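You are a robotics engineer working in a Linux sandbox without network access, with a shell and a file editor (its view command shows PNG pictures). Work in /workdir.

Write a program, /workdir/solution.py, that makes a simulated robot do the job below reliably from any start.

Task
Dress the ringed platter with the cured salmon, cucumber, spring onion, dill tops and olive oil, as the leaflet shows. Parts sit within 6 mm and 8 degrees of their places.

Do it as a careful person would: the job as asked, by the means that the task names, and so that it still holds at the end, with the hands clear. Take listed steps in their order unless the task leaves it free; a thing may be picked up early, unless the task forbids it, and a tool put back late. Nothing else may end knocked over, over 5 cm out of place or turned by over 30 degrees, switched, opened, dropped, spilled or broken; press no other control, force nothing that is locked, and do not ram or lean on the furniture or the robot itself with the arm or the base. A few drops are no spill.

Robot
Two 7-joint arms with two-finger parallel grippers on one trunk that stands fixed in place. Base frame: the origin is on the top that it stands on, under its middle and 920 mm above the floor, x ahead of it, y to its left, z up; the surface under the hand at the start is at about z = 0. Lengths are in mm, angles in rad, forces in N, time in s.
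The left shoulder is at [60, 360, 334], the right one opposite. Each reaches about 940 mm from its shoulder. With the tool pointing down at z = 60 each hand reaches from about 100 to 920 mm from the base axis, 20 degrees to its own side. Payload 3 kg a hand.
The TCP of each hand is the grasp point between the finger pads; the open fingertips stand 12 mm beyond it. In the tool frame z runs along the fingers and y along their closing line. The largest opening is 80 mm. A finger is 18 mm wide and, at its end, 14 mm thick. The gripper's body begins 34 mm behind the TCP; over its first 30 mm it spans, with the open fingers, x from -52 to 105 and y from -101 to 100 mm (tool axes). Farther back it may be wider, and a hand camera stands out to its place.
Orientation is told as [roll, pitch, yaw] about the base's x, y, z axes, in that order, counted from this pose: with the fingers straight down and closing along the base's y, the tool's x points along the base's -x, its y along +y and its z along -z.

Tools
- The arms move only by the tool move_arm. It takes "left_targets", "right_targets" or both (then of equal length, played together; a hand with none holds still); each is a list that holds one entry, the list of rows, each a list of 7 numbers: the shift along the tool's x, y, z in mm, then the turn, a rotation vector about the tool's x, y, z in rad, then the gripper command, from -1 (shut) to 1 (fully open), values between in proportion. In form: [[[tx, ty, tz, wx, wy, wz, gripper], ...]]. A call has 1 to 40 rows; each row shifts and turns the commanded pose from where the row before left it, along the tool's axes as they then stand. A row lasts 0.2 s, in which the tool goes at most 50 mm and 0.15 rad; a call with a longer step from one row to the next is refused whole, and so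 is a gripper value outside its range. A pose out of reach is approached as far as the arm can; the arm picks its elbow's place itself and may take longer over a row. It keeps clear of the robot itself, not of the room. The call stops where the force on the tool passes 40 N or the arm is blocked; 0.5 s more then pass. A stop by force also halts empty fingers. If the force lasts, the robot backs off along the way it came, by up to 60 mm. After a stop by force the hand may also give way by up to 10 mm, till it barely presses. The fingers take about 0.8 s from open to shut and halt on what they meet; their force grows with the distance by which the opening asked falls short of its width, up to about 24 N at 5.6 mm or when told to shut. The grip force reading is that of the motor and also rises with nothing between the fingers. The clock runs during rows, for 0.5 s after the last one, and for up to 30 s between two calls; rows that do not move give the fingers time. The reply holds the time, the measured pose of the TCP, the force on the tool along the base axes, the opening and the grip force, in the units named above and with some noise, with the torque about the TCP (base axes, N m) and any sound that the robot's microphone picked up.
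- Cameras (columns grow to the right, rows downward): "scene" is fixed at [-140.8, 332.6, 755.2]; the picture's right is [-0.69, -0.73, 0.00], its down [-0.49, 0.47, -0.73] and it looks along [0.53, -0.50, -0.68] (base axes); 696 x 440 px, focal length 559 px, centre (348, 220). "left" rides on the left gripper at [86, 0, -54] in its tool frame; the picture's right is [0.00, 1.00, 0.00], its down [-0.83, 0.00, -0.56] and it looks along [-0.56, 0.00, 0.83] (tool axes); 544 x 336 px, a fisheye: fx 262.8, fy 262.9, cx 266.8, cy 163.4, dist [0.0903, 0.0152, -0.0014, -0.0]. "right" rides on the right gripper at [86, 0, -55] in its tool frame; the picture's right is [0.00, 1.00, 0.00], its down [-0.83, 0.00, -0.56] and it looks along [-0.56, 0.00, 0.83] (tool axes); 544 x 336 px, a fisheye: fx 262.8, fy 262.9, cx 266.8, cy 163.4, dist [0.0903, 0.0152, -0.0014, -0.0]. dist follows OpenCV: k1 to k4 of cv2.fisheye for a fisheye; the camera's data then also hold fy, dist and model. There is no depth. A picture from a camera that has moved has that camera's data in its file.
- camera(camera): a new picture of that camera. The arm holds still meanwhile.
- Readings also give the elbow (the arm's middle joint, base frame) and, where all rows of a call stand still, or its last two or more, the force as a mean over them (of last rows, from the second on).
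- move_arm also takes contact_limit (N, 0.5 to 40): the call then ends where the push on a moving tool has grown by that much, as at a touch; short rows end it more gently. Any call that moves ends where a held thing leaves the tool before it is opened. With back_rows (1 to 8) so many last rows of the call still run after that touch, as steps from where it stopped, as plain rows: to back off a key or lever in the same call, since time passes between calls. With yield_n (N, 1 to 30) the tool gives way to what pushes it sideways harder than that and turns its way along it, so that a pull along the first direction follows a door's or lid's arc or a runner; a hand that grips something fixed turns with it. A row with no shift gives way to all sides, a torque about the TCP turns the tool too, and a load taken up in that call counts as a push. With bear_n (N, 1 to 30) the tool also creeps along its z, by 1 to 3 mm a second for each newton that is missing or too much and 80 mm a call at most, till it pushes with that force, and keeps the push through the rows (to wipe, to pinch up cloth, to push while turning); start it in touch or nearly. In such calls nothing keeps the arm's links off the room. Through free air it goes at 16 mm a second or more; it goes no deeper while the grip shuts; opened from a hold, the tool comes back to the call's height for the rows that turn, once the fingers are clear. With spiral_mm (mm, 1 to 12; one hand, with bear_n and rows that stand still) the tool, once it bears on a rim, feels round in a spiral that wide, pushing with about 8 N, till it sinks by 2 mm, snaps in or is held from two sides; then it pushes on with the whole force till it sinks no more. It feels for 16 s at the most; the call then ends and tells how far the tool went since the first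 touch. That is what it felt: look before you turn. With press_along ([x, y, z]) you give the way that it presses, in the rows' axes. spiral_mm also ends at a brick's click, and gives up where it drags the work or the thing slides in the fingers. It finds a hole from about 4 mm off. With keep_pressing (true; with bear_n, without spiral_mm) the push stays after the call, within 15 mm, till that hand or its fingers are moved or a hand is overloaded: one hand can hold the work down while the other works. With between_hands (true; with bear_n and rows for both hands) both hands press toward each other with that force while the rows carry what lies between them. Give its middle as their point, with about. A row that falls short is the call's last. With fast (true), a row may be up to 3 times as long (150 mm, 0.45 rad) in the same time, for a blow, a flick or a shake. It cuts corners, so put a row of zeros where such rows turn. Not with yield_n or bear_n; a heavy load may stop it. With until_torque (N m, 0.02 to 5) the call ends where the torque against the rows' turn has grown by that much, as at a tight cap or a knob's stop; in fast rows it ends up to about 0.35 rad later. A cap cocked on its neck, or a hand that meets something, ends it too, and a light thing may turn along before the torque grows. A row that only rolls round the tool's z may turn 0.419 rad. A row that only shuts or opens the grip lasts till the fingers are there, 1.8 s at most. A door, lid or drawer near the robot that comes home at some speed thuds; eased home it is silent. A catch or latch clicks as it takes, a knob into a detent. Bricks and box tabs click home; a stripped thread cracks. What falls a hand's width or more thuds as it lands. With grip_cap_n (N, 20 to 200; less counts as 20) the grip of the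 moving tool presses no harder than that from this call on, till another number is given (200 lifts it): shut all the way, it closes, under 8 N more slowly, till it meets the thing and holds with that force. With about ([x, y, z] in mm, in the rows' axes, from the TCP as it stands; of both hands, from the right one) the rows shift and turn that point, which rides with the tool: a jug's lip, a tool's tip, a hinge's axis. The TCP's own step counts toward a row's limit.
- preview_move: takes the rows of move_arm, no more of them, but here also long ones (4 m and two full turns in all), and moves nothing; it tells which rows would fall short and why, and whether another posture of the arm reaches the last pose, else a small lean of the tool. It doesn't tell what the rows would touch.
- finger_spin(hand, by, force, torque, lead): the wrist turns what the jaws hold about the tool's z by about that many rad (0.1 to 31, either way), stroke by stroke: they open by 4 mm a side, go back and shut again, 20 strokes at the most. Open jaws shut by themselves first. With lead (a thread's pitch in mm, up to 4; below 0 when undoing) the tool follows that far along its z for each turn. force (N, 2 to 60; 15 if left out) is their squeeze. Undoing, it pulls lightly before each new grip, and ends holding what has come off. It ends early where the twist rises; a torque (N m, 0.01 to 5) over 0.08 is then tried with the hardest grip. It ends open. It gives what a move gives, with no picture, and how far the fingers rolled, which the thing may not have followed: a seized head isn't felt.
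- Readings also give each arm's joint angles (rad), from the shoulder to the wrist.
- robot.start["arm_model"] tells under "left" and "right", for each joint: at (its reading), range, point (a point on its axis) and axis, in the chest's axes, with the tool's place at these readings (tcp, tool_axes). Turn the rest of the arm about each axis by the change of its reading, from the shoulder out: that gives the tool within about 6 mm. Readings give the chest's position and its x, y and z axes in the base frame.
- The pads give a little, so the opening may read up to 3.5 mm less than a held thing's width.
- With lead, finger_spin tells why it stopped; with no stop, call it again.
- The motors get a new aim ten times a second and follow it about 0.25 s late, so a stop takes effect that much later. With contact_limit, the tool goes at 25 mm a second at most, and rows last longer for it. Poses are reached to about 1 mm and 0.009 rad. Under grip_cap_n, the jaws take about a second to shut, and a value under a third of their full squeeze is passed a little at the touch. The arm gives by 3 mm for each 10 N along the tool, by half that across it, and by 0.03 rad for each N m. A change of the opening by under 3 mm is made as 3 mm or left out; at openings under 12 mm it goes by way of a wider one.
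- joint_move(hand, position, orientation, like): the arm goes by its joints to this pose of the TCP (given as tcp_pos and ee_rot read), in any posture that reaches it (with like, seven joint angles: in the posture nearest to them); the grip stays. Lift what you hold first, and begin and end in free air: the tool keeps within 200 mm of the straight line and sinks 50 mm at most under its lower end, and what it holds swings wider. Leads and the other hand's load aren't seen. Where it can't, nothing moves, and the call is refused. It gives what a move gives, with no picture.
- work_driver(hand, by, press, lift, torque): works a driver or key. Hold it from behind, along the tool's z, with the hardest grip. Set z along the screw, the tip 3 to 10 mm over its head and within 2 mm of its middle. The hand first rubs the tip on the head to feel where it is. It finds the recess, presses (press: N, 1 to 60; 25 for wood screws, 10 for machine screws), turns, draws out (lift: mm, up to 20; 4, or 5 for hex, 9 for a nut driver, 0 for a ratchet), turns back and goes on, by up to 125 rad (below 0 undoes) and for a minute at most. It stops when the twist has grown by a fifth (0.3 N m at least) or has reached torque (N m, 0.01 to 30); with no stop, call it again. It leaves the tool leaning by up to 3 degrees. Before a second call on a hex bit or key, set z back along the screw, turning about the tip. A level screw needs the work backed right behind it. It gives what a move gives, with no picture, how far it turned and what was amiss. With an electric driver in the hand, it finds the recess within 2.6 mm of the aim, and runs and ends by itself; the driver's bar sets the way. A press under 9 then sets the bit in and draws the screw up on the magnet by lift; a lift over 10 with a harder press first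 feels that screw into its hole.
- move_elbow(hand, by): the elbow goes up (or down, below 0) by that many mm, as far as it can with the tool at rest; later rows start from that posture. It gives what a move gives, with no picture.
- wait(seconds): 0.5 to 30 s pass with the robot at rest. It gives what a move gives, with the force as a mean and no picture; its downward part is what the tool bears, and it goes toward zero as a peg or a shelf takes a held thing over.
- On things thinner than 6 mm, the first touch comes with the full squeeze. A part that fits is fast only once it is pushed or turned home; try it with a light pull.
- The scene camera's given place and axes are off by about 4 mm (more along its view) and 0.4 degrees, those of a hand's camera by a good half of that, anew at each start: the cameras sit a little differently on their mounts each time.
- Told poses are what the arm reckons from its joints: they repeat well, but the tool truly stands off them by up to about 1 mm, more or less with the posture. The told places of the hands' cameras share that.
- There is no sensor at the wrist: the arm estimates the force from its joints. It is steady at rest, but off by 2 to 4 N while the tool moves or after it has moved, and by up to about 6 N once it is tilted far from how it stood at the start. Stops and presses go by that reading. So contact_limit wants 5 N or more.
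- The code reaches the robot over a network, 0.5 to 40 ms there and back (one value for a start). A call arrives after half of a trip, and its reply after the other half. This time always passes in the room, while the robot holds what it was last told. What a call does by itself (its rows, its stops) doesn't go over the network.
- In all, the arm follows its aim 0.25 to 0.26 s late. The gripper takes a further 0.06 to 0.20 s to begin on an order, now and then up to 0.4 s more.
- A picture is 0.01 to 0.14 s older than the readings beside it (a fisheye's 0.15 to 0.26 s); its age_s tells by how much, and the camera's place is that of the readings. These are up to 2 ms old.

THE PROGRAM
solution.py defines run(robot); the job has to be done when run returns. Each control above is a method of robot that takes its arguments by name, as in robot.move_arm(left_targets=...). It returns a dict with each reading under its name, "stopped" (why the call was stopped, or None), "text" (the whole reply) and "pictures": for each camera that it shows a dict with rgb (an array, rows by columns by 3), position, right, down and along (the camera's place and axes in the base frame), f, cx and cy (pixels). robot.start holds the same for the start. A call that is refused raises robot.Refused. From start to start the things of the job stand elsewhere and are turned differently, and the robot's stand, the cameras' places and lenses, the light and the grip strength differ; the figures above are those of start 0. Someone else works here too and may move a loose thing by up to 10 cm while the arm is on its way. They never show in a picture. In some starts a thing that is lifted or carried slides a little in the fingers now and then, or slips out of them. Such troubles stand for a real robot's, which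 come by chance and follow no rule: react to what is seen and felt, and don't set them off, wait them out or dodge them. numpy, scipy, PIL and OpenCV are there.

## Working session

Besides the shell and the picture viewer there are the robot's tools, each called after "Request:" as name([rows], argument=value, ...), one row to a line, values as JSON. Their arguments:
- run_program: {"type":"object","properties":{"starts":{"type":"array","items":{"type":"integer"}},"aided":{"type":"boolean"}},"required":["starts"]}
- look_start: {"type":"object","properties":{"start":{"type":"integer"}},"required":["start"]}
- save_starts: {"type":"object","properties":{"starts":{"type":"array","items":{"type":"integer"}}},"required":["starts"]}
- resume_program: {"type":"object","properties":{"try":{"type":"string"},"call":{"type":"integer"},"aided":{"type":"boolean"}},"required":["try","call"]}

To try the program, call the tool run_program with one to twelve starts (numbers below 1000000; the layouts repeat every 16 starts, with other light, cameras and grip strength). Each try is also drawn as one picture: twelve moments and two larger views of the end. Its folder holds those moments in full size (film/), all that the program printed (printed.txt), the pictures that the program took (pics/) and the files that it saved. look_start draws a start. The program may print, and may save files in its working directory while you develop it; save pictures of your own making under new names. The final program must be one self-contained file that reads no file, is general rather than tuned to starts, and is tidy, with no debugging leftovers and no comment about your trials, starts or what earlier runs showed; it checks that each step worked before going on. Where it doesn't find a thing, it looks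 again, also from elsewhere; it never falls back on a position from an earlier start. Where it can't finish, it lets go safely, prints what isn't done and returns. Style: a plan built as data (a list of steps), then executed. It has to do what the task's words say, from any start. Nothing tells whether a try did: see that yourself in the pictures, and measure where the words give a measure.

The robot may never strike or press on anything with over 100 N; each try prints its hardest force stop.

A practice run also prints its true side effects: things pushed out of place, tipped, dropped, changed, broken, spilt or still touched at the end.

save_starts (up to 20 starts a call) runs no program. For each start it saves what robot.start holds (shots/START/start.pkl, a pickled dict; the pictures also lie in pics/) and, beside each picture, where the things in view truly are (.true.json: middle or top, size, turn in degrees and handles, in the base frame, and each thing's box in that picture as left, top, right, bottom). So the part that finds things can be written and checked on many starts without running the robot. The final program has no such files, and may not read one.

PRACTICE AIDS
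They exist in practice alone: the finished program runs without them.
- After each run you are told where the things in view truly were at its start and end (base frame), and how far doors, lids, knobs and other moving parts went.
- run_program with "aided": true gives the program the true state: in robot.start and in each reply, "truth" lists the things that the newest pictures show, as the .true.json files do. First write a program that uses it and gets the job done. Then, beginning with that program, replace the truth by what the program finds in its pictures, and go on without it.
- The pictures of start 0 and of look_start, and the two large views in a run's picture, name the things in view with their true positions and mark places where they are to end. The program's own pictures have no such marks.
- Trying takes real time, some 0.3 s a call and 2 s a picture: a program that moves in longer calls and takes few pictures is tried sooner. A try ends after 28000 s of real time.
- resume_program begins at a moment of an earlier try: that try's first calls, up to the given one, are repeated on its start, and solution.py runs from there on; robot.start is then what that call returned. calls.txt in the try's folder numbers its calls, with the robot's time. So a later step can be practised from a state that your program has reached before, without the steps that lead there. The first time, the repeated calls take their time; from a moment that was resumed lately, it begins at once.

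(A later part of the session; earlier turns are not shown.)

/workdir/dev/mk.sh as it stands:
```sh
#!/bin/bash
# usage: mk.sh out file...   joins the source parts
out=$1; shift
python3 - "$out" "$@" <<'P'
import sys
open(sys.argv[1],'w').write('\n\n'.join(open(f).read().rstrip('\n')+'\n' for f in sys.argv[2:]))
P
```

```bash
cd /workdir/dev; cat src/80_lookout.py src/85_cook.py
```

```text
# ---------------------------------------------------------------- keeping track of the counter

SURVEY_HEIGHT, SWEEP_HEIGHT = 440.0, 290.0
# Where to look for the platter: ahead of the robot first, then farther to the sides.
SURVEY_SPOTS = [[(480, -400), (340, -280), (480, -130), (340, 20)],
                [(480, 150), (340, 280), (340, -560)]]
# Where to look for the parts, counted from the platter.
SWEEP_SPOTS = [(130, -280), (-70, -330), (-40, -200), (130, -100), (-80, -10), (130, 80),
               (-100, 170), (170, 260), (-60, 330), (200, 370)]


class Lookout:
    """Maps the counter with the hand cameras and keeps the map up to date."""

    def __init__(self, arms, scene):
        self.arms, self.scene = arms, scene
        self.sweeps = 0
        self.platter_lost = False

    def survey(self):
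        arm, scene, views = self.arms[0], self.scene, []
        arm.take_the_floor()
        for spots in SURVEY_SPOTS:
            views += self.views_down([(x, y, SURVEY_HEIGHT) for x, y in spots], 90 * DEG)
            if self.find_platter(views):
                break
        else:
            raise Setback("the ringed platter is not to be seen")
        self.sweep(views)
        scene.unknown = 0.0

    def views_down(self, eyes, bearing):
        """Pictures straight down from as many of the places as a hand can reach."""
        views = []
        for eye in eyes:
            for arm in self.arms:
                with suppress(Setback):
                    arm.take_the_floor()
                    views.append(arm.look_down(np.array(eye, float), bearing))
                    break
        return views

    def find_platter(self, views):
        """Enter the platter and the leaflet in the scene, and tell whether they were found."""
        scene = self.scene
        for middle, _ in sorted(find_discs(views), key=lambda disc: abs(disc[1] - PLATTER_RADIUS)):
            for arm in self.arms:
                arm.lens.white = platter_white(views, middle)
            leaflet = find_leaflet(views, middle)
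            if leaflet is not None:
                scene.platter, scene.leaflet, scene.unknown = pose(middle), leaflet, DILL.height
                if self.calibrate(views):
                    return True
        return False

    def calibrate(self, survey):
        """Calibrate both cameras on the disc taken for the platter; tell whether it has rings."""
        scene, views = self.scene, list(survey)
        for arm in self.arms[::-1]:
            arm.take_the_floor()
            own = []
            for distance, slant in ((270, 15), (200, 35), (200, 35), (220, 30)):
                target = scene.platter[:3, 3] + PLATTER_RIM * UP
                with suppress(Setback):
                    own.append(arm.look_at(target, distance, slant * DEG, own[1:]))
            views += own
        lenses = [arm.lens for arm in self.arms if any(view.lens is arm.lens for view in views)]
        middle, scene.platter_radius = fit_rim(views, scene.platter[:3, 3], lenses)
        for lens in lenses:
            lens.white = platter_white([view for view in views if view.lens is lens], middle)
        for view in views:
            view.masks.clear()
        clearness, bearing = ring_pattern(views[len(survey):], middle)
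        scene.platter = pose(middle, turn(UP, bearing))
        return clearness > 0.04

    def sweep(self, earlier=()):
        """Look over the whole counter, from other places each time, and map it anew."""
        scene = self.scene
        middle = scene.platter[:3, 3] + 30 * min(self.sweeps, 1) * heading(2.4 * self.sweeps)
        self.sweeps += 1
        views = self.views_down([middle + (x, y, SWEEP_HEIGHT) for x, y in SWEEP_SPOTS], 0)
        views += earlier
        scene.rack = find_rack(views, scene)
        map_surfaces(views, scene)
        self.review(views, (90, middle[1] - 370), (760, middle[1] + 440))

    def review(self, views, low, high):
        """Between two corners, forget the loose parts that are gone and enter the new ones."""
        scene = self.scene
        for part in scene.loose_parts():
            inside = (part.middle[:2] > low).all() and (part.middle[:2] < high).all()
            if inside and is_gone(part, best_views(views, part.middle), scene):
                scene.parts.remove(part)
        find_parts(views, scene, low, high)

    def views_of(self, point, distance, slant, sides):
        """A picture of the point for each entry of `sides`, which lists the sides to prefer."""
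        views = []
        right, left = self.arms
        far = norm(point - right.chain.shoulder) > norm(point - left.chain.shoulder) + 130
        for toward in sides:
            for arm in (left, right) if right.load or far and not left.load else (right, left):
                with suppress(Setback):
                    arm.take_the_floor()
                    views.append(arm.look_at(point, distance, slant, views, toward))
                    break
        if len(views) < 2:
            raise Setback("no camera gets a look at a place")
        return views

    def platter_views(self, arms):
        """A picture from each of the hands where it is, set right by the platter's rim."""
        views = [arm.look() for arm in arms]
        errors = [register(view, self.scene) for view in views]
        for arm, error in zip(arms, errors):
            arm.error = np.zeros(3) if error is None else error
        self.platter_lost = len(views) > 1 and all(error is None for error in errors)
        if self.platter_lost:
            raise Setback("the platter is not where it was")
        return views

    def views_round(self, point, distance=200, slant=45 * DEG, sides=((),) * 3):
        """Pictures of a point on the platter from three sides, set right by its rim."""
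        views = self.views_of(point, distance, slant, sides)
        for view in views:
            register(view, self.scene)
        return views

    def views_of_planted(self, roll):
        """Pictures of what stands in the roll, from sides that show little green behind it."""
        outward = unit((roll.foot - self.scene.platter[:3, 3]) * [1, 1, 0])
        sides = turn(UP, np.array([0, 140, -140]) * DEG) @ outward
        return self.views_round(roll.at(34), 145, 62 * DEG, sides[:, None])

    def measure_from_above(self, part):
        views = self.views_round(part.at(part.kind.height), 175, 12 * DEG)
        measure_seated(part, views, self.scene)

    def find_platter_again(self):
        scene, old = self.scene, self.scene.platter
        views = self.views_of(old[:3, 3], 330, 20 * DEG, [()] * 3)
        for middle, _ in find_discs(views):
            if norm(middle - old[:3, 3]) < 150:
                scene.platter = pose(middle, turn(UP, ring_pattern(views, middle)[1]))
                self.platter_lost = False
        for part in set(scene.parts) - set(scene.loose_parts()):
            part.foot = part.moved(scene.platter @ inverse(old)).foot

    def look_over_platter(self):
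        """Take back the steps whose parts are no longer on the platter."""
        views = self.views_round(self.scene.platter[:3, 3] + 30 * UP, 260)
        for part in self.scene.parts:
            if part.step and is_gone(part, views, self.scene):
                part.step = None

    def search_round(self, point):
        views = self.views_of(point * [1, 1, 0], 240, 28 * DEG, [()] * 4)
        self.review(views, point[:2] - 150, point[:2] + 150)

    def inspect(self, part):
        """Look closely at where the part was; return the part that is there now, or None."""
        scene, middle = self.scene, part.middle
        views = self.views_of(middle, 175, 32 * DEG, [()] * 3)
        scene.parts.remove(part)
        self.review(views, middle[:2] - 125, middle[:2] + 125)
        found = min(scene.loose_parts(), key=lambda other: norm(other.middle - middle), default=None)
        if found is None or norm(found.middle - middle) > 20:
            if is_gone(part, views, scene) or not measure(part, views, scene):
                return None
            scene.parts.append(found := part)
        found.inspected, found.failures = True, part.failures
        if found.kind is SALMON and found.tilt > 60 * DEG:
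            views = self.views_of(middle, 150, 55 * DEG, [[found.axis], [-found.axis]])
            turned = flat_end_down(found, views)
            found.foot, found.axis = turned.foot, turned.axis
        return found

    def inspect_lookalikes(self, kind):
        for part in self.scene.loose_parts():
            alike = (part.kind.colour, part.kind.slender) == (kind.colour, kind.slender)
            if alike and not part.inspected and part in self.scene.parts:
                self.inspect(part)
            if self.scene.loose_parts(kind):
                return

    def find(self, kind, near):
        """A loose part of the kind, freshly measured."""
        searches = [self.sweep, lambda: self.inspect_lookalikes(kind)]
        for _ in range(10):
            loose = self.scene.loose_parts(kind)
            if loose:
                part = self.inspect(min(loose, key=lambda p: (p.failures, norm(p.middle - near))))
                if part and part.kind is kind:
                    part.belly = unit(part.axis * part.axis[2] - UP)
                    return part
            elif searches:
                searches.pop(0)()
        for part in self.scene.loose_parts():
            part.inspected = False
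        raise Setback(f"no {kind.name} is to be seen")
# ---------------------------------------------------------------- dressing the platter

# A part of this kind goes on that ring (None: the middle one), into that part, at that height.
Step = namedtuple("Step", "kind ring into level")
CUP_RINGS, CURL_RINGS = (0, 2, 4), (1, 3, 5)
CUP_FLOOR = PLATTER_FLOOR + 9.0
PLAN = [
    Step(OIL, None, None, PLATTER_FLOOR),
    *(Step(CUP, ring, None, PLATTER_FLOOR) for ring in CUP_RINGS),
    *(Step(CURL, ring, None, PLATTER_FLOOR) for ring in CURL_RINGS),
    *(Step(SALMON, ring, CUP, CUP_FLOOR) for ring in CUP_RINGS),
    *(Step(ONION, ring, CURL, PLATTER_FLOOR) for ring in CURL_RINGS),
    *(Step(DILL, ring, SALMON, CUP_FLOOR) for ring in CUP_RINGS),
]
ATTEMPTS, NUDGES = 9, 3
HOVER = 7.0   # how far above its receiver a part waits to be lined up
PLACE_TOLERANCE, TILT_TOLERANCE = 5.5, 7 * DEG  # those asked for, less the error of measuring
# A dill top that is let go in the middle of its hole falls askew, so its stem is laid along the
# hole's wall on its heavy side. Roll and cup are set off the other way to make up for that.
DILL_OFFSET = 3.3
SET_OFF = {CUP: 1.2, SALMON: 4.0}
LOW_HOVER = 2.0     # how far above the floor a roll or a dill top is moved aside
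SHOWING_SPOTS = [(150, 0, 150), (150, 60, 160), (100, 30, 200), (60, 90, 200)]  # from the platter
GENTLE_STEP = 3.05  # the least step by which the fingers open


def describe(step):
    ring = "the middle ring" if step.ring is None else f"ring {step.ring + 1}"
    return f"the {step.kind.name} on {ring}"


class Cook:
    """Carries out the steps of a plan."""

    def __init__(self, robot, plan):
        self.scene = Scene()
        self.arms = right, left = [Arm(robot, side, self.scene) for side in ("right", "left")]
        right.other, left.other = left, right
        self.lookout = Lookout(self.arms, self.scene)
        self.attempts = dict.fromkeys(plan, 0)

    def carry_out(self):
        self.lookout.survey()
        while due := self.due_steps():
            self.attempt(due[0])
            if not self.due_steps():
                self.lookout.look_over_platter()

    def due_steps(self):
        return [step for step, attempts in self.attempts.items()
                if attempts < ATTEMPTS and not self.is_done(step)
                and (step.into is None or self.receiver(step))]

    def is_done(self, step):
        return any(part.step == step for part in self.scene.parts)

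    def receiver(self, step):
        return next((part for part in self.scene.parts
                     if part.step and part.step[:2] == (step.into, step.ring)), None)

    def place(self, step):
        """Where the leaflet wants the foot of the step's part."""
        offset = 0 if step.ring is None else RING_CIRCLE * heading(step.ring * np.pi / 3)
        return carried(self.scene.platter, (offset + step.level * UP)[None])[0]

    def aim(self, step):
        return self.place(step) + SET_OFF.get(step.kind, 0) * self.scene.platter[:3, 0]

    def seat(self, step):
        """Where the foot has to go to enter its receiver."""
        receiver = self.receiver(step)
        if receiver is None:
            return Seat(self.aim(step), RING_TOP - step.level)
        top = receiver.at(receiver.kind.height)
        foot = np.r_[top[:2], step.level]
        inward = unit(self.place(step) - foot - self.scene.platter[:3, 0])
        return Seat(foot, top[2] - step.level, inward if step.kind is DILL else None)

    def fulfils(self, part, step):
        off = part.middle - self.place(step) - part.kind.height / 2 * UP
        return norm(off[:2]) < PLACE_TOLERANCE and off[2] < 3 and part.tilt < TILT_TOLERANCE

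    def occupant(self, step):
        """The loose part that stands in the step's place, freshly measured, or None."""
        for part in self.scene.loose_parts(step.kind):
            if (norm(part.foot - self.place(step)) < 15
                    and measure_seated(part, self.lookout.views_round(part.middle), self.scene)):
                return part
        return None

    def can_seat(self, arm, step):
        return (arm.load.kind is step.kind
                and find_delivery(arm, arm.q, arm.load, arm.opening, self.seat(step)) is not None)

    def attempt(self, step):
        self.attempts[step] += 1
        if any(arm.load and not self.can_seat(arm, step) for arm in self.arms):
            self.empty_hands()
        try:
            holder = next((arm for arm in self.arms if arm.load), None) or self.fetch(step)
            if holder:
                self.deliver(holder, step)
        except Setback as setback:
            print(f"{describe(step)}: {setback}")
            self.notice_losses(step)
            if self.attempts[step] % 3 == 0:
                self.empty_hands()

    def fetch(self, step):
        """Get a part for the step into a hand that can seat it, and return that arm.

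        Returns None if a part turns out to sit in the step's place already.
        """
        if step.kind is DILL:
            self.lookout.measure_from_above(self.receiver(step))
        seat = self.seat(step)
        near = seat.foot
        for _ in range(4):
            part = self.occupant(step) or self.lookout.find(step.kind, near)
            if self.fulfils(part, step):
                part.step = step
                return None
            part.failures += 1
            grasp = self.choose_grasp(part, seat)
            self.take(part, grasp)
            if grasp.goal is seat:
                return grasp.arm
            near = self.put_down(grasp.arm, grasp.goal).middle
        raise Setback("it does not come to lie handy")

    def choose_grasp(self, part, seat):
        """The best grasp; with narrower margins only for a part that has had its other chances."""
        for cramped in (False, True)[:1 + (part.failures > 2)]:
            self.scene.cramped = cramped
            if grasp := plan_grasp(self.arms, part, seat):
                return grasp
        raise Setback(f"no hand can take the {part.kind.name} where it is")

    def grip(self, part, grasp):
        """Close the fingers on the part. Returns the free tool pose from which they came."""
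        arm, scene, name = grasp.arm, self.scene, part.kind.name
        arm.take_the_floor()
        arm.travel(grasp.approach.posture)
        view, top = arm.look(), arm.tool
        seen, agreement = fit(part, [view], scene, LEVEL, [part])
        shift = (seen.middle - part.middle) * (agreement > FAIR_AGREEMENT)
        if part.kind.slender:  # one view tells its place only across the line of sight
            across = unit(np.cross(part.axis, view.eye - part.middle) * [1, 1, 0])
            shift = across * (shift @ across)
        if is_gone(part, [view], scene) or norm(shift) > 5:
            raise Setback(f"the {name} is not where it was")
        target = shifted(grasp.approach.tool, shift)
        try:
            arm.set_gap(grasp.holds.opening)
            arm.move(shifted(target, unit(grasp.approach.way) * (part.kind.radius + 15)))
            if arm.move(target) > 2:
                raise Setback(f"the fingers met something on their way to the {name}")
            arm.squeeze(grasp.holds)
        except Setback:
            arm.move(top)
            raise
        part.foot = part.foot + shift
        return top

    def take(self, part, grasp):
        arm = grasp.arm
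        arm.shunned.append(grasp.approach.tool)  # unless it works out
        top = self.grip(part, grasp)
        arm.load, arm.opening = centred(part.moved(inverse(arm.tool))), grasp.holds.opening
        self.scene.parts.remove(part)
        arm.move(top)
        arm.check_grip()
        arm.shunned.pop()

    def nudge(self, roll, dill):
        """Move a roll aside in its cup, hardly lifting it, so that it pushes its dill top up."""
        offset = -DILL_PLAY * unit(dill.axis * [1, 1, 0])
        dill.foot, dill.axis = roll.foot, UP  # the fingers may well brush its leaves that way
        grasp = plan_nudge(self.arms, roll)
        top = self.grip(roll, grasp)
        arm, start = grasp.arm, grasp.arm.tool
        for shift in (UP, UP + offset, offset):
            arm.move(shifted(start, shift))
        arm.set_gap(grasp.holds.opening)
        arm.move(top)
        arm.set_gap(80)

    def bring(self, arm, goal):
        """Carry the load to the free point above the goal."""
        delivery = find_delivery(arm, arm.q, arm.load, arm.opening, goal)
        if delivery is None:
            raise Setback(f"the {arm.side} hand cannot set its part down as it holds it")
        arm.take_the_floor()
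        arm.travel(delivery.posture)
        arm.check_grip()
        return delivery

    def let_go(self, arm, way):
        """Open the fingers, draw back, and enter the part in the scene."""
        part, arm.load = arm.load.moved(arm.tool), None
        self.scene.parts.append(part)
        while part.kind is DILL and arm.asked_gap < arm.opening - 2 * GENTLE_STEP:
            arm.set_gap(arm.asked_gap + GENTLE_STEP)
            arm.rest()
        arm.set_gap(arm.opening)
        arm.move(shifted(arm.tool, way))
        arm.set_gap(80)
        return part

    def put_down(self, arm, goal):
        delivery = self.bring(arm, goal)
        arm.move(delivery.tool)
        return self.let_go(arm, delivery.way)

    def deliver(self, arm, step):
        """Seat the load, with the other hand's camera helping, and check the result."""
        seat, watchers = self.seat(step), []
        if step.kind is DILL:
            self.show_load(arm)
        delivery = self.bring(arm, seat)
        try:
            if step.kind is DILL:
                self.plant(arm, step, delivery.tool)
            else:
                watchers = self.post_watcher(arm, delivery, seat.foot + (seat.depth + 10) * UP)
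                self.insert(arm, step, delivery.tool, watchers)
        except Setback:
            if not arm.has_grip():
                arm.set_gap(arm.opening)
            arm.move(shifted(delivery.tool, delivery.way))
            raise
        if not self.verify(self.let_go(arm, delivery.way), step, watchers):
            raise Setback("it does not sit in its place")

    def show_load(self, arm):
        """Hold the load up beyond the platter, and measure it with both cameras at right angles."""
        spots = self.scene.platter[:3, 3] + SHOWING_SPOTS
        own_side = np.sign(arm.chain.shoulder[1])
        tools = np.concatenate([Seat(spot, 0).tools(arm, arm.load)[0] for spot in spots])
        costs = 12 * angle_between(tools[:, :3, 0] * [1, 1, 0], heading(own_side * 40 * DEG)) ** 2
        arm.take_the_floor()
        arm.travel_to_any(tools, costs + np.linspace(0, 6, len(tools)))
        arm.check_grip()
        across = arm.tool[:3, 1] * -np.sign(own_side * arm.tool[1, 1])
        arm.other.go_to_see(arm.load.moved(arm.tool).at(20), 190, 88 * DEG, (), [across])
        self.measure_load(arm, self.lookout.platter_views([arm, arm.other]))

    def post_watcher(self, arm, delivery, point):
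        """Aim the other hand's camera at the point, from its own side. Returns who can see it."""
        watcher, watchers = arm.other, [arm]
        side = unit((watcher.chain.shoulder - point) * [1, 1, 0])
        across = arm.tool[:3, 1] * np.sign(arm.tool[:3, 1] @ side)
        near_by = (watcher.tool[:3, 3] - point) * [1, 1, 0]
        arm.claimed = arm.chain.follow(arm.q[None], -delivery.way, 2)[0][0]
        for distance, slant, toward in ((240, 60, side + 0.7 * across), (280, 45, side),
                                        (380, 50, near_by)):
            with suppress(Setback):
                watcher.go_to_see(point, distance, slant * DEG, (), [toward])
                watchers.append(watcher)
                break
        arm.claimed = []
        return watchers

    def insert(self, arm, step, planned, watchers):
        """Line the load up just above its receiver, and lower it in."""
        height = (self.seat(step).depth + HOVER) * UP
        for _ in range(4):
            arm.check_grip()
            views = self.lookout.platter_views(watchers)
            self.measure_load(arm, views)
            target = self.line_up(arm, step, planned, views)
            correction = norm((shifted(target, height) - arm.tool)[:3, 3])
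            arm.move(shifted(target, height))
            if correction < 2.5:
                break
        if step.kind is ONION:
            foot = arm.load.foot
            arm.move(shifted(target, height - 2 * HOVER * UP))
            self.measure_load(arm, self.lookout.platter_views(watchers))
            if norm(arm.load.foot - foot) > 5:
                raise Setback("it has missed the hole")
        if step.kind is SALMON:
            self.lower(arm, shifted(target, LOW_HOVER * UP))
            target = shifted(target, self.aim(step) - self.seat(step).foot)
            arm.move(shifted(target, LOW_HOVER * UP))
        self.lower(arm, target)

    def plant(self, arm, step, planned):
        """Lower a dill top into its roll by stages, as long as it stays put in the fingers."""
        seat = self.seat(step)
        for height in (2 * HOVER, HOVER / 2):
            target = self.line_up(arm, step, planned, self.lookout.platter_views([arm]))
            arm.move(shifted(target, (seat.depth + height) * UP))
        for height in (seat.depth - HOVER, LOW_HOVER):
            arm.check_unshifted()
            self.lower(arm, shifted(target, height * UP))
        self.stand_against_wall(arm, target, seat.foot)

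    def lower(self, arm, target):
        short = arm.move(target)
        arm.check_grip()
        if short > 2.5:
            raise Setback(f"it stopped {short:.0f} mm above its seat")

    def stand_against_wall(self, arm, centred_tool, foot):
        """Slide a dill top's foot to the wall of its hole, plant it, and let the head follow."""
        side = bushy_side(arm.load.moved(centred_tool))
        foot_first = pose(foot + DILL_OFFSET * side, turn(unit(np.cross(side, UP)), DEG))
        target = foot_first @ pose(-foot) @ centred_tool
        for shift in (LOW_HOVER * UP, -1.5 * UP, side - 1.5 * UP):
            arm.move(shifted(target, shift))
        arm.check_grip()

    def line_up(self, arm, step, planned, views):
        """The tool pose near `planned` that seats the load, if the views show its receiver."""
        receiver = self.receiver(step)
        with_load = replace(self.scene, parts=self.scene.parts + [arm.load.moved(arm.tool)])
        if receiver and is_gone(receiver, views, with_load):
            receiver.step = None
            raise Setback(f"the {receiver.kind.name} is not where it was")
        rotation = swing(planned[:3, :3] @ arm.load.axis, UP) @ planned[:3, :3]
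        foot = self.seat(step).foot + 0.7 * UP
        target = pose(foot - rotation @ arm.load.foot - arm.error, rotation)
        change = inverse(planned) @ target
        if (norm(change[:3, 3]) > 15 or norm(rotation_vector(change[:3, :3])) > 14 * DEG
                or not arm.fits_at(target)):
            raise Setback("it has shifted in the fingers")
        return target

    def measure_load(self, arm, views):
        """Bring up to date how the part sits in the fingers; it may have slid or swung there."""
        tool = shifted(arm.tool, arm.error)
        guess = arm.load.moved(tool)
        precise = guess.kind.slender and len(views) > 1
        held, agreement = found = fit(guess, views, self.scene, HELD if precise else SLID)
        if agreement < 0.3 or not precise and norm(held.middle - guess.middle) < 2.5:
            held = guess
        if agreement < (0.6 if precise else 0.3) and guess.kind is not OIL:
            swings = pose(rotation=turn(np.eye(3)[1], np.arange(-60, 61, 15) * DEG))
            fits = [fit(arm.load.moved(frame), views, self.scene, ROUGH) for frame in tool @ swings]
            counts = [agreeing_edges(*entry, views, self.scene) * (entry[1] > 0.6) for entry in fits]
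            if max(counts) > agreeing_edges(*found, views, self.scene) + 35:
                held = fits[np.argmax(counts)][0]
        arm.load = held.moved(inverse(tool))

    def verify(self, part, step, watchers=()):
        """Count the step as done if the part is seen to sit in its place, at once or close by."""
        def sits(views):
            return measure_seated(part, views, self.scene) and self.fulfils(part, step)

        if step.kind is DILL:
            self.straighten(part, step)
        elif (watchers and sits(self.lookout.platter_views(watchers))
              or sits(close_views := self.lookout.views_round(part.middle))):
            part.step = step
        elif step.into:
            measure_seated(self.receiver(step), close_views, self.scene)
        return self.is_done(step)

    def straighten(self, dill, step):
        """Count the step as done if the dill top stands in its roll, and raise it if it leans."""
        roll = self.receiver(step)
        for nudges in range(NUDGES + 1):
            if nudges:
                with suppress(Setback):
                    self.nudge(roll, dill)
            views = self.lookout.views_of_planted(roll)
            measure_seated(roll, views, self.scene)
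            dill.step = step if measure_planted(dill, roll, views) else None
            if dill.step is None or dill.tilt < TILT_TOLERANCE:
                return
        print(f"Still leaning: {describe(step)}")

    def notice_losses(self, step):
        """Look for any part that has left the fingers, and for the platter if it has moved."""
        if self.lookout.platter_lost:
            self.lookout.find_platter_again()
        for arm in self.arms:
            if arm.load and not arm.has_grip():
                fallen, arm.load = arm.load.moved(arm.tool), None
                arm.set_gap(80)
                with suppress(Setback):
                    if not self.has_fallen_into_place(fallen, step):
                        self.lookout.search_round(fallen.middle)

    def has_fallen_into_place(self, fallen, step):
        part = replace(fallen, foot=self.seat(step).foot, axis=UP)
        self.scene.parts.append(part)
        with suppress(Setback):
            self.verify(part, step)
        if part.step is None:
            self.scene.parts.remove(part)
        return self.is_done(step)

    def empty_hands(self):
        """Set down what the hands hold: on a free spot, or else right where they are."""
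        for arm in self.arms:
            for standing in (True, False):
                if arm.load and not (standing and arm.load.kind.slender):
                    with suppress(Setback):
                        self.put_down(arm, Stopover(free_spots(arm, arm.load), standing))
            if arm.load:
                way = arm.headroom() * UP
                arm.move(shifted(arm.tool, -way))
                self.let_go(arm, way)

    def step_back(self):
        self.empty_hands()
        for arm in self.arms:
            with suppress(Setback):
                arm.take_the_floor()


def run(robot):
    cook = Cook(robot, PLAN)
    try:
        cook.carry_out()
    except Setback as setback:
        print(f"Stopping: {setback}")
    cook.step_back()
    for step in PLAN:
        if not cook.is_done(step):
            print(f"Not done: {describe(step)}")
```

```bash
cd /workdir/dev; cat sim.py; cat x_back.py; cat x_dev.py
```

```text
"kinematic stand-in that runs the whole plan on a mapped scene, without pictures"
import sys,time,pickle,os,glob,lib
from lib import *
np.set_printoptions(precision=1,suppress=True,linewidth=200)
class Fake:
    class Refused(Exception): pass
    def __init__(s,n):
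        s.start=pickle.load(open(f'/workdir/shots/{n%16}/start.pkl','rb'));s.d=dict(s.start,stopped=None);s.way=0;s.n=0
        s.C={k:Chain(s.start['arm_model'][k],np.array([0,0,334.])) for k in ('left','right')}
    def put(s,h,q):
        t=s.C[h].tool_pose(q);s.d.update({h+'_tcp_pos':t[:3,3],h+'_ee_rot':Rotation.from_matrix(t[:3,:3]@DOWNWARD).as_euler('xyz'),h+'_joint angles':q});return s.d
    def joint_move(s,hand,position,orientation,like):
        s.n+=1;s.way+=np.abs(np.array(like)-s.d[hand+'_joint angles']).max();return s.put(hand,np.array(like))
    def move_arm(s,contact_limit=None,**k):
        (key,(rows,)),=k.items();h=key.split('_')[0];c=s.C[h];q=np.array(s.d[h+'_joint angles']);t=c.tool_pose(q)
        for r in rows:
            t=t@pose(r[:3],rotation_matrix(r[3:6]))
            def err(q): d=inverse(t)@c.tool_pose(q);return np.r_[d[:3,3]/1000,rotation_vector(d[:3,:3])]
            for _ in range(2): e=err(q);J=np.array([err(q+1e-5*x)-e for x in np.eye(7)]).T/1e-5;q=q-np.linalg.pinv(J,1e-3)@e
            if c.leeway(q)<0: s.note('joint limit')
        s.d[h+'_finger_gap']=40*(r[6]+1);return s.put(h,q)
    def wait(s,seconds): return s.d
def scene_for(n):
    if os.path.exists(f'/tmp/scene{n}.pkl'):
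        d=vars(pickle.load(open(f'/tmp/scene{n}.pkl','rb')));K={k.name:k for k in (OIL,CUP,CURL,SALMON,ONION,DILL)}
        d['parts']=[Part(K[p.kind.name],p.foot,p.axis) for p in d['parts']];d['unknown']=0;return d
def one(n):
    out=[f'== {n}'];rb=Fake(n);rb.note=out.append;lib.print=lambda s:out.append(s) if s not in out[-3:] and 'to be seen' not in s and 'Not done' not in s else 0
    def survey(s): vars(s.scene).update(scene_for(n))
    def inspect(s,p): s.views_of(p.middle,175,32*DEG,[()]*3);p.inspected=True;return p
    class V:
        def __init__(s,a): s.eye=(a.tool@a.mount)[:3,3]
    Lookout.survey,Lookout.inspect,Lookout.sweep=survey,inspect,lambda s:0
    Arm.look=lambda s:V(s);Arm.has_grip=lambda s:True;Arm.squeeze=lambda s,h:s.set_gap(h.pinch.width)
    lib.fit=lambda g,*a,**k:(g,1);lib.is_gone=lambda *a:False;lib.register=lambda *a:np.zeros(3)
    def verify(s,p,step,*a): p.step=step
    Cook.verify=verify;lib.measure_seated=lambda *a:True
    if not hasattr(Cook,'pw'): Cook.pw,Cook.co=Cook.post_watcher,Cook.attempt
    W=[];T=[]
    def pw(s,arm,d,point,*a):
        r=s.pw(arm,d,point,*a);e=V(arm.other).eye-point;W.append(f"{norm(e):.0f}/{angle_between(e,UP)/DEG:.0f}/{angle_between(e*[1,1,0],(V(arm).eye-point)*[1,1,0])/DEG:.0f}");return r
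    def co(s,step): t=time.time();k=rb.n;s.co(step);T.append(f'{time.time()-t:.0f}s{rb.n-k}')
    Cook.post_watcher,Cook.attempt=pw,co
    if not hasattr(lib,'pg'): lib.pg=lib.plan_grasp
    def pg(arms,p,seat):
        g=lib.pg(arms,p,seat)
        if g.goal is not seat: out.append(f'  stopover {p.kind.name} {p.middle} {p.axis} {g.arm.side} {g.cost:.1f} w{g.holds.pinch.width}')
        return g
    lib.plan_grasp=pg;lib.ATTEMPTS=2
    for f in EXTRAS: f(locals())
    run(rb);out+=[' '.join(W),' '.join(T)+f' way {rb.way:.0f}'];return '\n'.join(out[:12]+out[12:][-2:])
EXTRAS=[]
if __name__=='__main__':
    from multiprocessing import Pool
    for r in Pool(2).imap(one,[int(a) for a in sys.argv[1:]] or [16,18,19,22,23,24,25,27,28,30]): print(r,flush=True)
def EXTRA(env):
    N=set();sw0=Cook.stand_against_wall
    def sw(s,arm,centred_tool,foot):
        k=env['STEP'][0]
        if k in N: return sw0(s,arm,centred_tool,foot)
        N.add(k);say('FORCED')
        side = turn(UP, 30 * DEG) @ arm.load.moved(centred_tool).belly
        target = pose(foot + 2.8 * side, turn(unit(np.cross(side, UP)), 6*DEG)) @ pose(-foot) @ centred_tool
        for shift in (LOW_HOVER * UP, -1.5 * UP): arm.move(shifted(target, shift))
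    Cook.stand_against_wall=sw
# ---- development wrapper
import pickle,time,sys,copy,traceback
np.set_printoptions(precision=1,suppress=True,linewidth=200)
LOG=[];TR=[[]];CLOCK=[0];OUT=open('dev.txt','w')
def say(*a): print(f'{CLOCK[0]:6.0f} v{len(LOG)}',*a,file=OUT,flush=True)
def pp(p): return f'{p.kind.name[-4:]} {p.middle} t{p.tilt/DEG:.0f}' if p else 'None'
def near(p):
    T=[t for t in TR[0] if t['name'][-4:]==p.kind.name[-4:]]
    if not T: return ''
    t=min(T,key=lambda t:norm(p.middle-t['centre']));return f"| err {p.middle-t['centre']} T{t['tilt']}"
def raw(p): return p and (p.kind.name,p.foot,p.axis,p.step and PLAN.index(p.step))
def hook(cls,name,after=None,before=None):
    f=getattr(cls,name) if cls else globals()[name]
    def g(*a,**k):
        b=before and before(*a,**k)
        try: r=f(*a,**k)
        except Setback as e: say('  setback in',name,e);raise
        after and after(r,*a,**k);return r
    setattr(cls,name,g) if cls else globals().__setitem__(name,g)
_run=run;_print=print;SEEN=[]
def print(*a,**k):
    if k: return _print(*a,**k)
    say('PRINT',*a);SEEN.append(a)
    if len(SEEN)<4 or 'views' in a: _print(*a)
def run(robot):
    t0=time.time();C=[]
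    for n in ('camera','move_arm','joint_move','wait'):
        def w(f=getattr(robot,n),n=n,**k):
            d=f(**k);CLOCK[0]=d.get('time',CLOCK[0])
            if n=='camera': TR[0]=d.get('truth') or []
            if d.get('stopped'): say('  STOP',n,d['stopped'][11:75])
            return d
        setattr(robot,n,w)
    hook(Cook,'__init__',lambda r,s,*a:C.append(s))
    def view(r,s,picture,lens,tool,gap,bodies):
        arm=[a for a in C[0].arms if a.lens is lens][0];sc=C[0].scene
        tag=[f.name for f in traceback.extract_stack() if f.name not in('g','view','look','look_at','<listcomp>')][-3:]
        LOG.append(dict(picture=dict(picture,rgb=cv2.imencode('.png',picture['rgb'])[1]),tool=tool,gap=gap,bodies=bodies.astype(np.float32),tag=tag,side=arm.side,truth=TR[0],time=CLOCK[0],
            parts=[raw(p) for p in sc.parts],arms={a.side:dict(tool=a.tool,q=a.q,gap=a.gap,load=raw(a.load),opening=a.opening) for a in C[0].arms},step=STEP[0]))
    STEP=[None];hook(View,'__init__',view)
    def st(s,step): STEP[0]=PLAN.index(step);s.is_done(step) or say('==',describe(step))
    hook(Cook,'attempt',before=st)
    hook(Lookout,'sweep',lambda r,s,*a:say('sweep',len(s.scene.parts),[pp(p) for p in s.scene.loose_parts()]))
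    hook(Lookout,'inspect',lambda r,s,p:say('inspect',pp(r),r and near(r),'n',len(s.scene.parts)))
    hook(Lookout,'search_round',lambda r,s,p:say('search',p,len(s.scene.parts),pp(s.scene.parts[-1])))
    def desc(g,arms,p,seat):
        t=g.approach.tool;l=p.moved(inverse(t));h=carried(inverse(p.frame),t[None,:3,3])[0]
        say(f"plan {g.arm.side} {type(g.goal).__name__}{getattr(g.goal,'standing','')} cost {g.cost:.1f} lean {angle_between(t[:3,2],-UP)/DEG*np.sign(t[2,0]):.0f} axis {np.degrees(np.arctan2(l.axis[0],-l.axis[2])):.0f} h {h[2]:.0f} off {norm(h[:2]):.0f} w {g.holds.pinch.width}")
    hook(Cook,'choose_grasp',desc);hook(None,'plan_nudge',lambda g,arms,p:desc(g,arms,p,None))
    hook(Arm,'set_gap',lambda r,s,*a:traceback.extract_stack()[-3].name=='squeeze' and (s.grip_force>.5 or s.asked_gap<33) and say('squeeze ask %.1f gap'%s.asked_gap,s.gap,'F',s.grip_force))
    hook(Arm,'move',lambda r,s,t,*a,**k:r>.8 and say('move short',(s.tool-t)[:3,3],'F',s.grip_force))
    hook(Arm,'travel');hook(Arm,'travel_to_any');hook(Cook,'take');hook(Cook,'deliver')
    def ft(r,guess,views,scene,doubt,but=()):
        who=traceback.extract_stack()[-3].name
        if who in('grip','measure_seated','measure_load'): say(' fit',who,'moved',r[0].middle-guess.middle,'%.0f deg a%.2f'%(angle_between(r[0].axis,guess.axis)/DEG,r[1]),pp(r[0]),near(r[0]),*([a.error for a in C[0].arms] if who!='grip' else []))
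    hook(None,'fit',ft)
    def state(arm,p=None):
        if p is None: robot.camera(camera=arm.other.side);p=arm.load.moved(arm.tool)
        T=[t for t in TR[0] if norm((np.array(t['centre'])-p.middle)[:2])<20];b=unit(p.belly*[1,1,0]);F=np.array([b,np.cross(UP,b)])
        d=[t for t in T if 'dill' in t['name']];s=[t for t in T if 'salmon' in t['name']]
        o=min((C[0].place(q) for q in PLAN[1:]),key=lambda q:norm((q-p.middle)[:2]))
        return ' '.join(f"{t['name'][0]} T{t['tilt']} {F@(t['centre']-o)} z{t['centre'][2]:.0f}" for t in d+s)
    hook(None,'measure_planted',lambda r,p,roll,vs:say('after',state(None,p).replace(' s T',' m%.1f s T'%(p.tilt/DEG)) if TR[0] else 'm%.1f'%(p.tilt/DEG),r))
    hook(Cook,'nudge',before=lambda s,p,o:say('nudge',o.axis*10))
    hook(Cook,'lower',lambda r,s,arm,t:arm.load.kind is DILL and TR[0] and say('lowered',state(arm)))
    def lg(s,arm,way):
        l=arm.load
        if l.kind is DILL:
            if l.moved(arm.tool).tilt<.3 and TR[0]: say('before',state(arm))
            T=[t for t in TR[0] if 'dill' in t['name'] and norm(t['centre']-l.moved(arm.tool).middle)<40];sd=np.degrees(np.arctan2(arm.tool[1,0],arm.tool[0,0]));b=l.moved(arm.tool).belly
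            say(f"release {arm.side} side {sd:.0f} gap {arm.gap} stem y {l.at(58)[1]:.1f} belly {(np.degrees(np.arctan2(b[1],b[0]))-sd+180)%360-180:.0f} spin",T and round((T[0]['yaw']-sd+180)%360-180))
    hook(Cook,'let_go',before=lg)
    hook(None,'is_gone',lambda r,p,*a:r and say('GONE',pp(p),traceback.extract_stack()[-3].name))
    EXTRA(locals())
    try: _run(robot)
    except Exception: say(traceback.format_exc());print(traceback.format_exc()[-600:])
    finally:
        sc=dict(vars(C[0].scene));sc['parts']=[raw(p) for p in sc['parts']]
        pickle.dump((LOG[:70],sc,{a.side:(a.lens.correction,a.lens.white) for a in C[0].arms}),open('log.pkl','wb'));[pickle.dump(LOG[i:i+70],open(f'log_{i:03d}.pkl','wb')) for i in range(70,len(LOG),70)];print(len(LOG),'views',round(time.time()-t0),'s');OUT.close()
def EXTRA(env): pass
```

```bash
cd /workdir/dev; export OMP_NUM_THREADS=1; sed -i 's/def verify(s,p,step,\*a): p.step=step/def verify(s,p,step,*a): p.step=step;return True/' sim.py; ./mk.sh lib.py src/*.py; ./mk.sh ../solution.py src/*.py x_dev.py x_back.py; time python3 sim.py 22 23; cat t78.py; cat lost.py
```

```text
== 22
  stopover dill top [ 524.8 -268.     9.9] [0.1 1.  0.2] right 9.2 w34.8
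355/60/70 355/60/110 298/60/60 355/60/100 298/60/120 298/60/60 298/60/120 269/60/78 326/60/50 298/60/50 298/60/120 355/60/60 298/60/120
6s9 2s12 5s11 3s11 2s9 3s9 3s9 14s10 10s10 4s9 2s9 7s11 2s10 9s22 4s18 3s16 way 213
== 23
  stopover salmon roll [ 425.4 -297.6   13.2] [1. 0. 0.] right 10.9 w28.0
  stopover dill top [435.2 158.5   9.7] [ 0.4 -0.9  0.2] right 6.9 w34.8
297/60/120 297/60/120 269/60/140 269/60/140 297/60/110 269/60/50 297/60/130 327/60/128 297/60/130 269/60/150 297/60/50
3s8 3s9 3s14 2s20 2s18 3s10 2s11 4s14 4s10 25s17 2s10 2s10 3s12 9s25 4s18 way 240
from lost import *
D=load();ims=[];labs=[]
for n in (1,8,9,15,25,33,34,38,41,42,46,49):
    d=D[n];sc=d['sc'];k=len(sc.parts);c=np.array(d['t']['centre']);t=time.time()
    find_parts(d['vs'],sc,d['at'][:2]-150,d['at'][:2]+150)
    print(n,d['t']['tilt'],[(p.kind.name[-4:],(p.middle-c).round(),round(p.tilt/DEG)) for p in sc.parts[k:]],[int(v.shows(c[None])[0]) for v in d['vs']])
    for v in d['vs'][::2]: ims.append(crop(v,c,58,260)[0]);labs.append(str(n))
mont(ims,6,'../v/a.png',labels=labs)
from rl import *
import copy,sys,time
def load():
    D=pickle.load(open('/tmp/lost.pkl','rb'))
    for d in D:
        for p in d['sc'].parts: p.kind=KINDS[p.kind.name]
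        M=[t for t in d['miss'] if 'dill' in t['name']]
        d['t']=M and min(M,key=lambda t:norm(t['centre'][:2]-d['at'][:2]))
    return D
real	1m19.610s
user	2m25.124s
sys	0m4.546s
```

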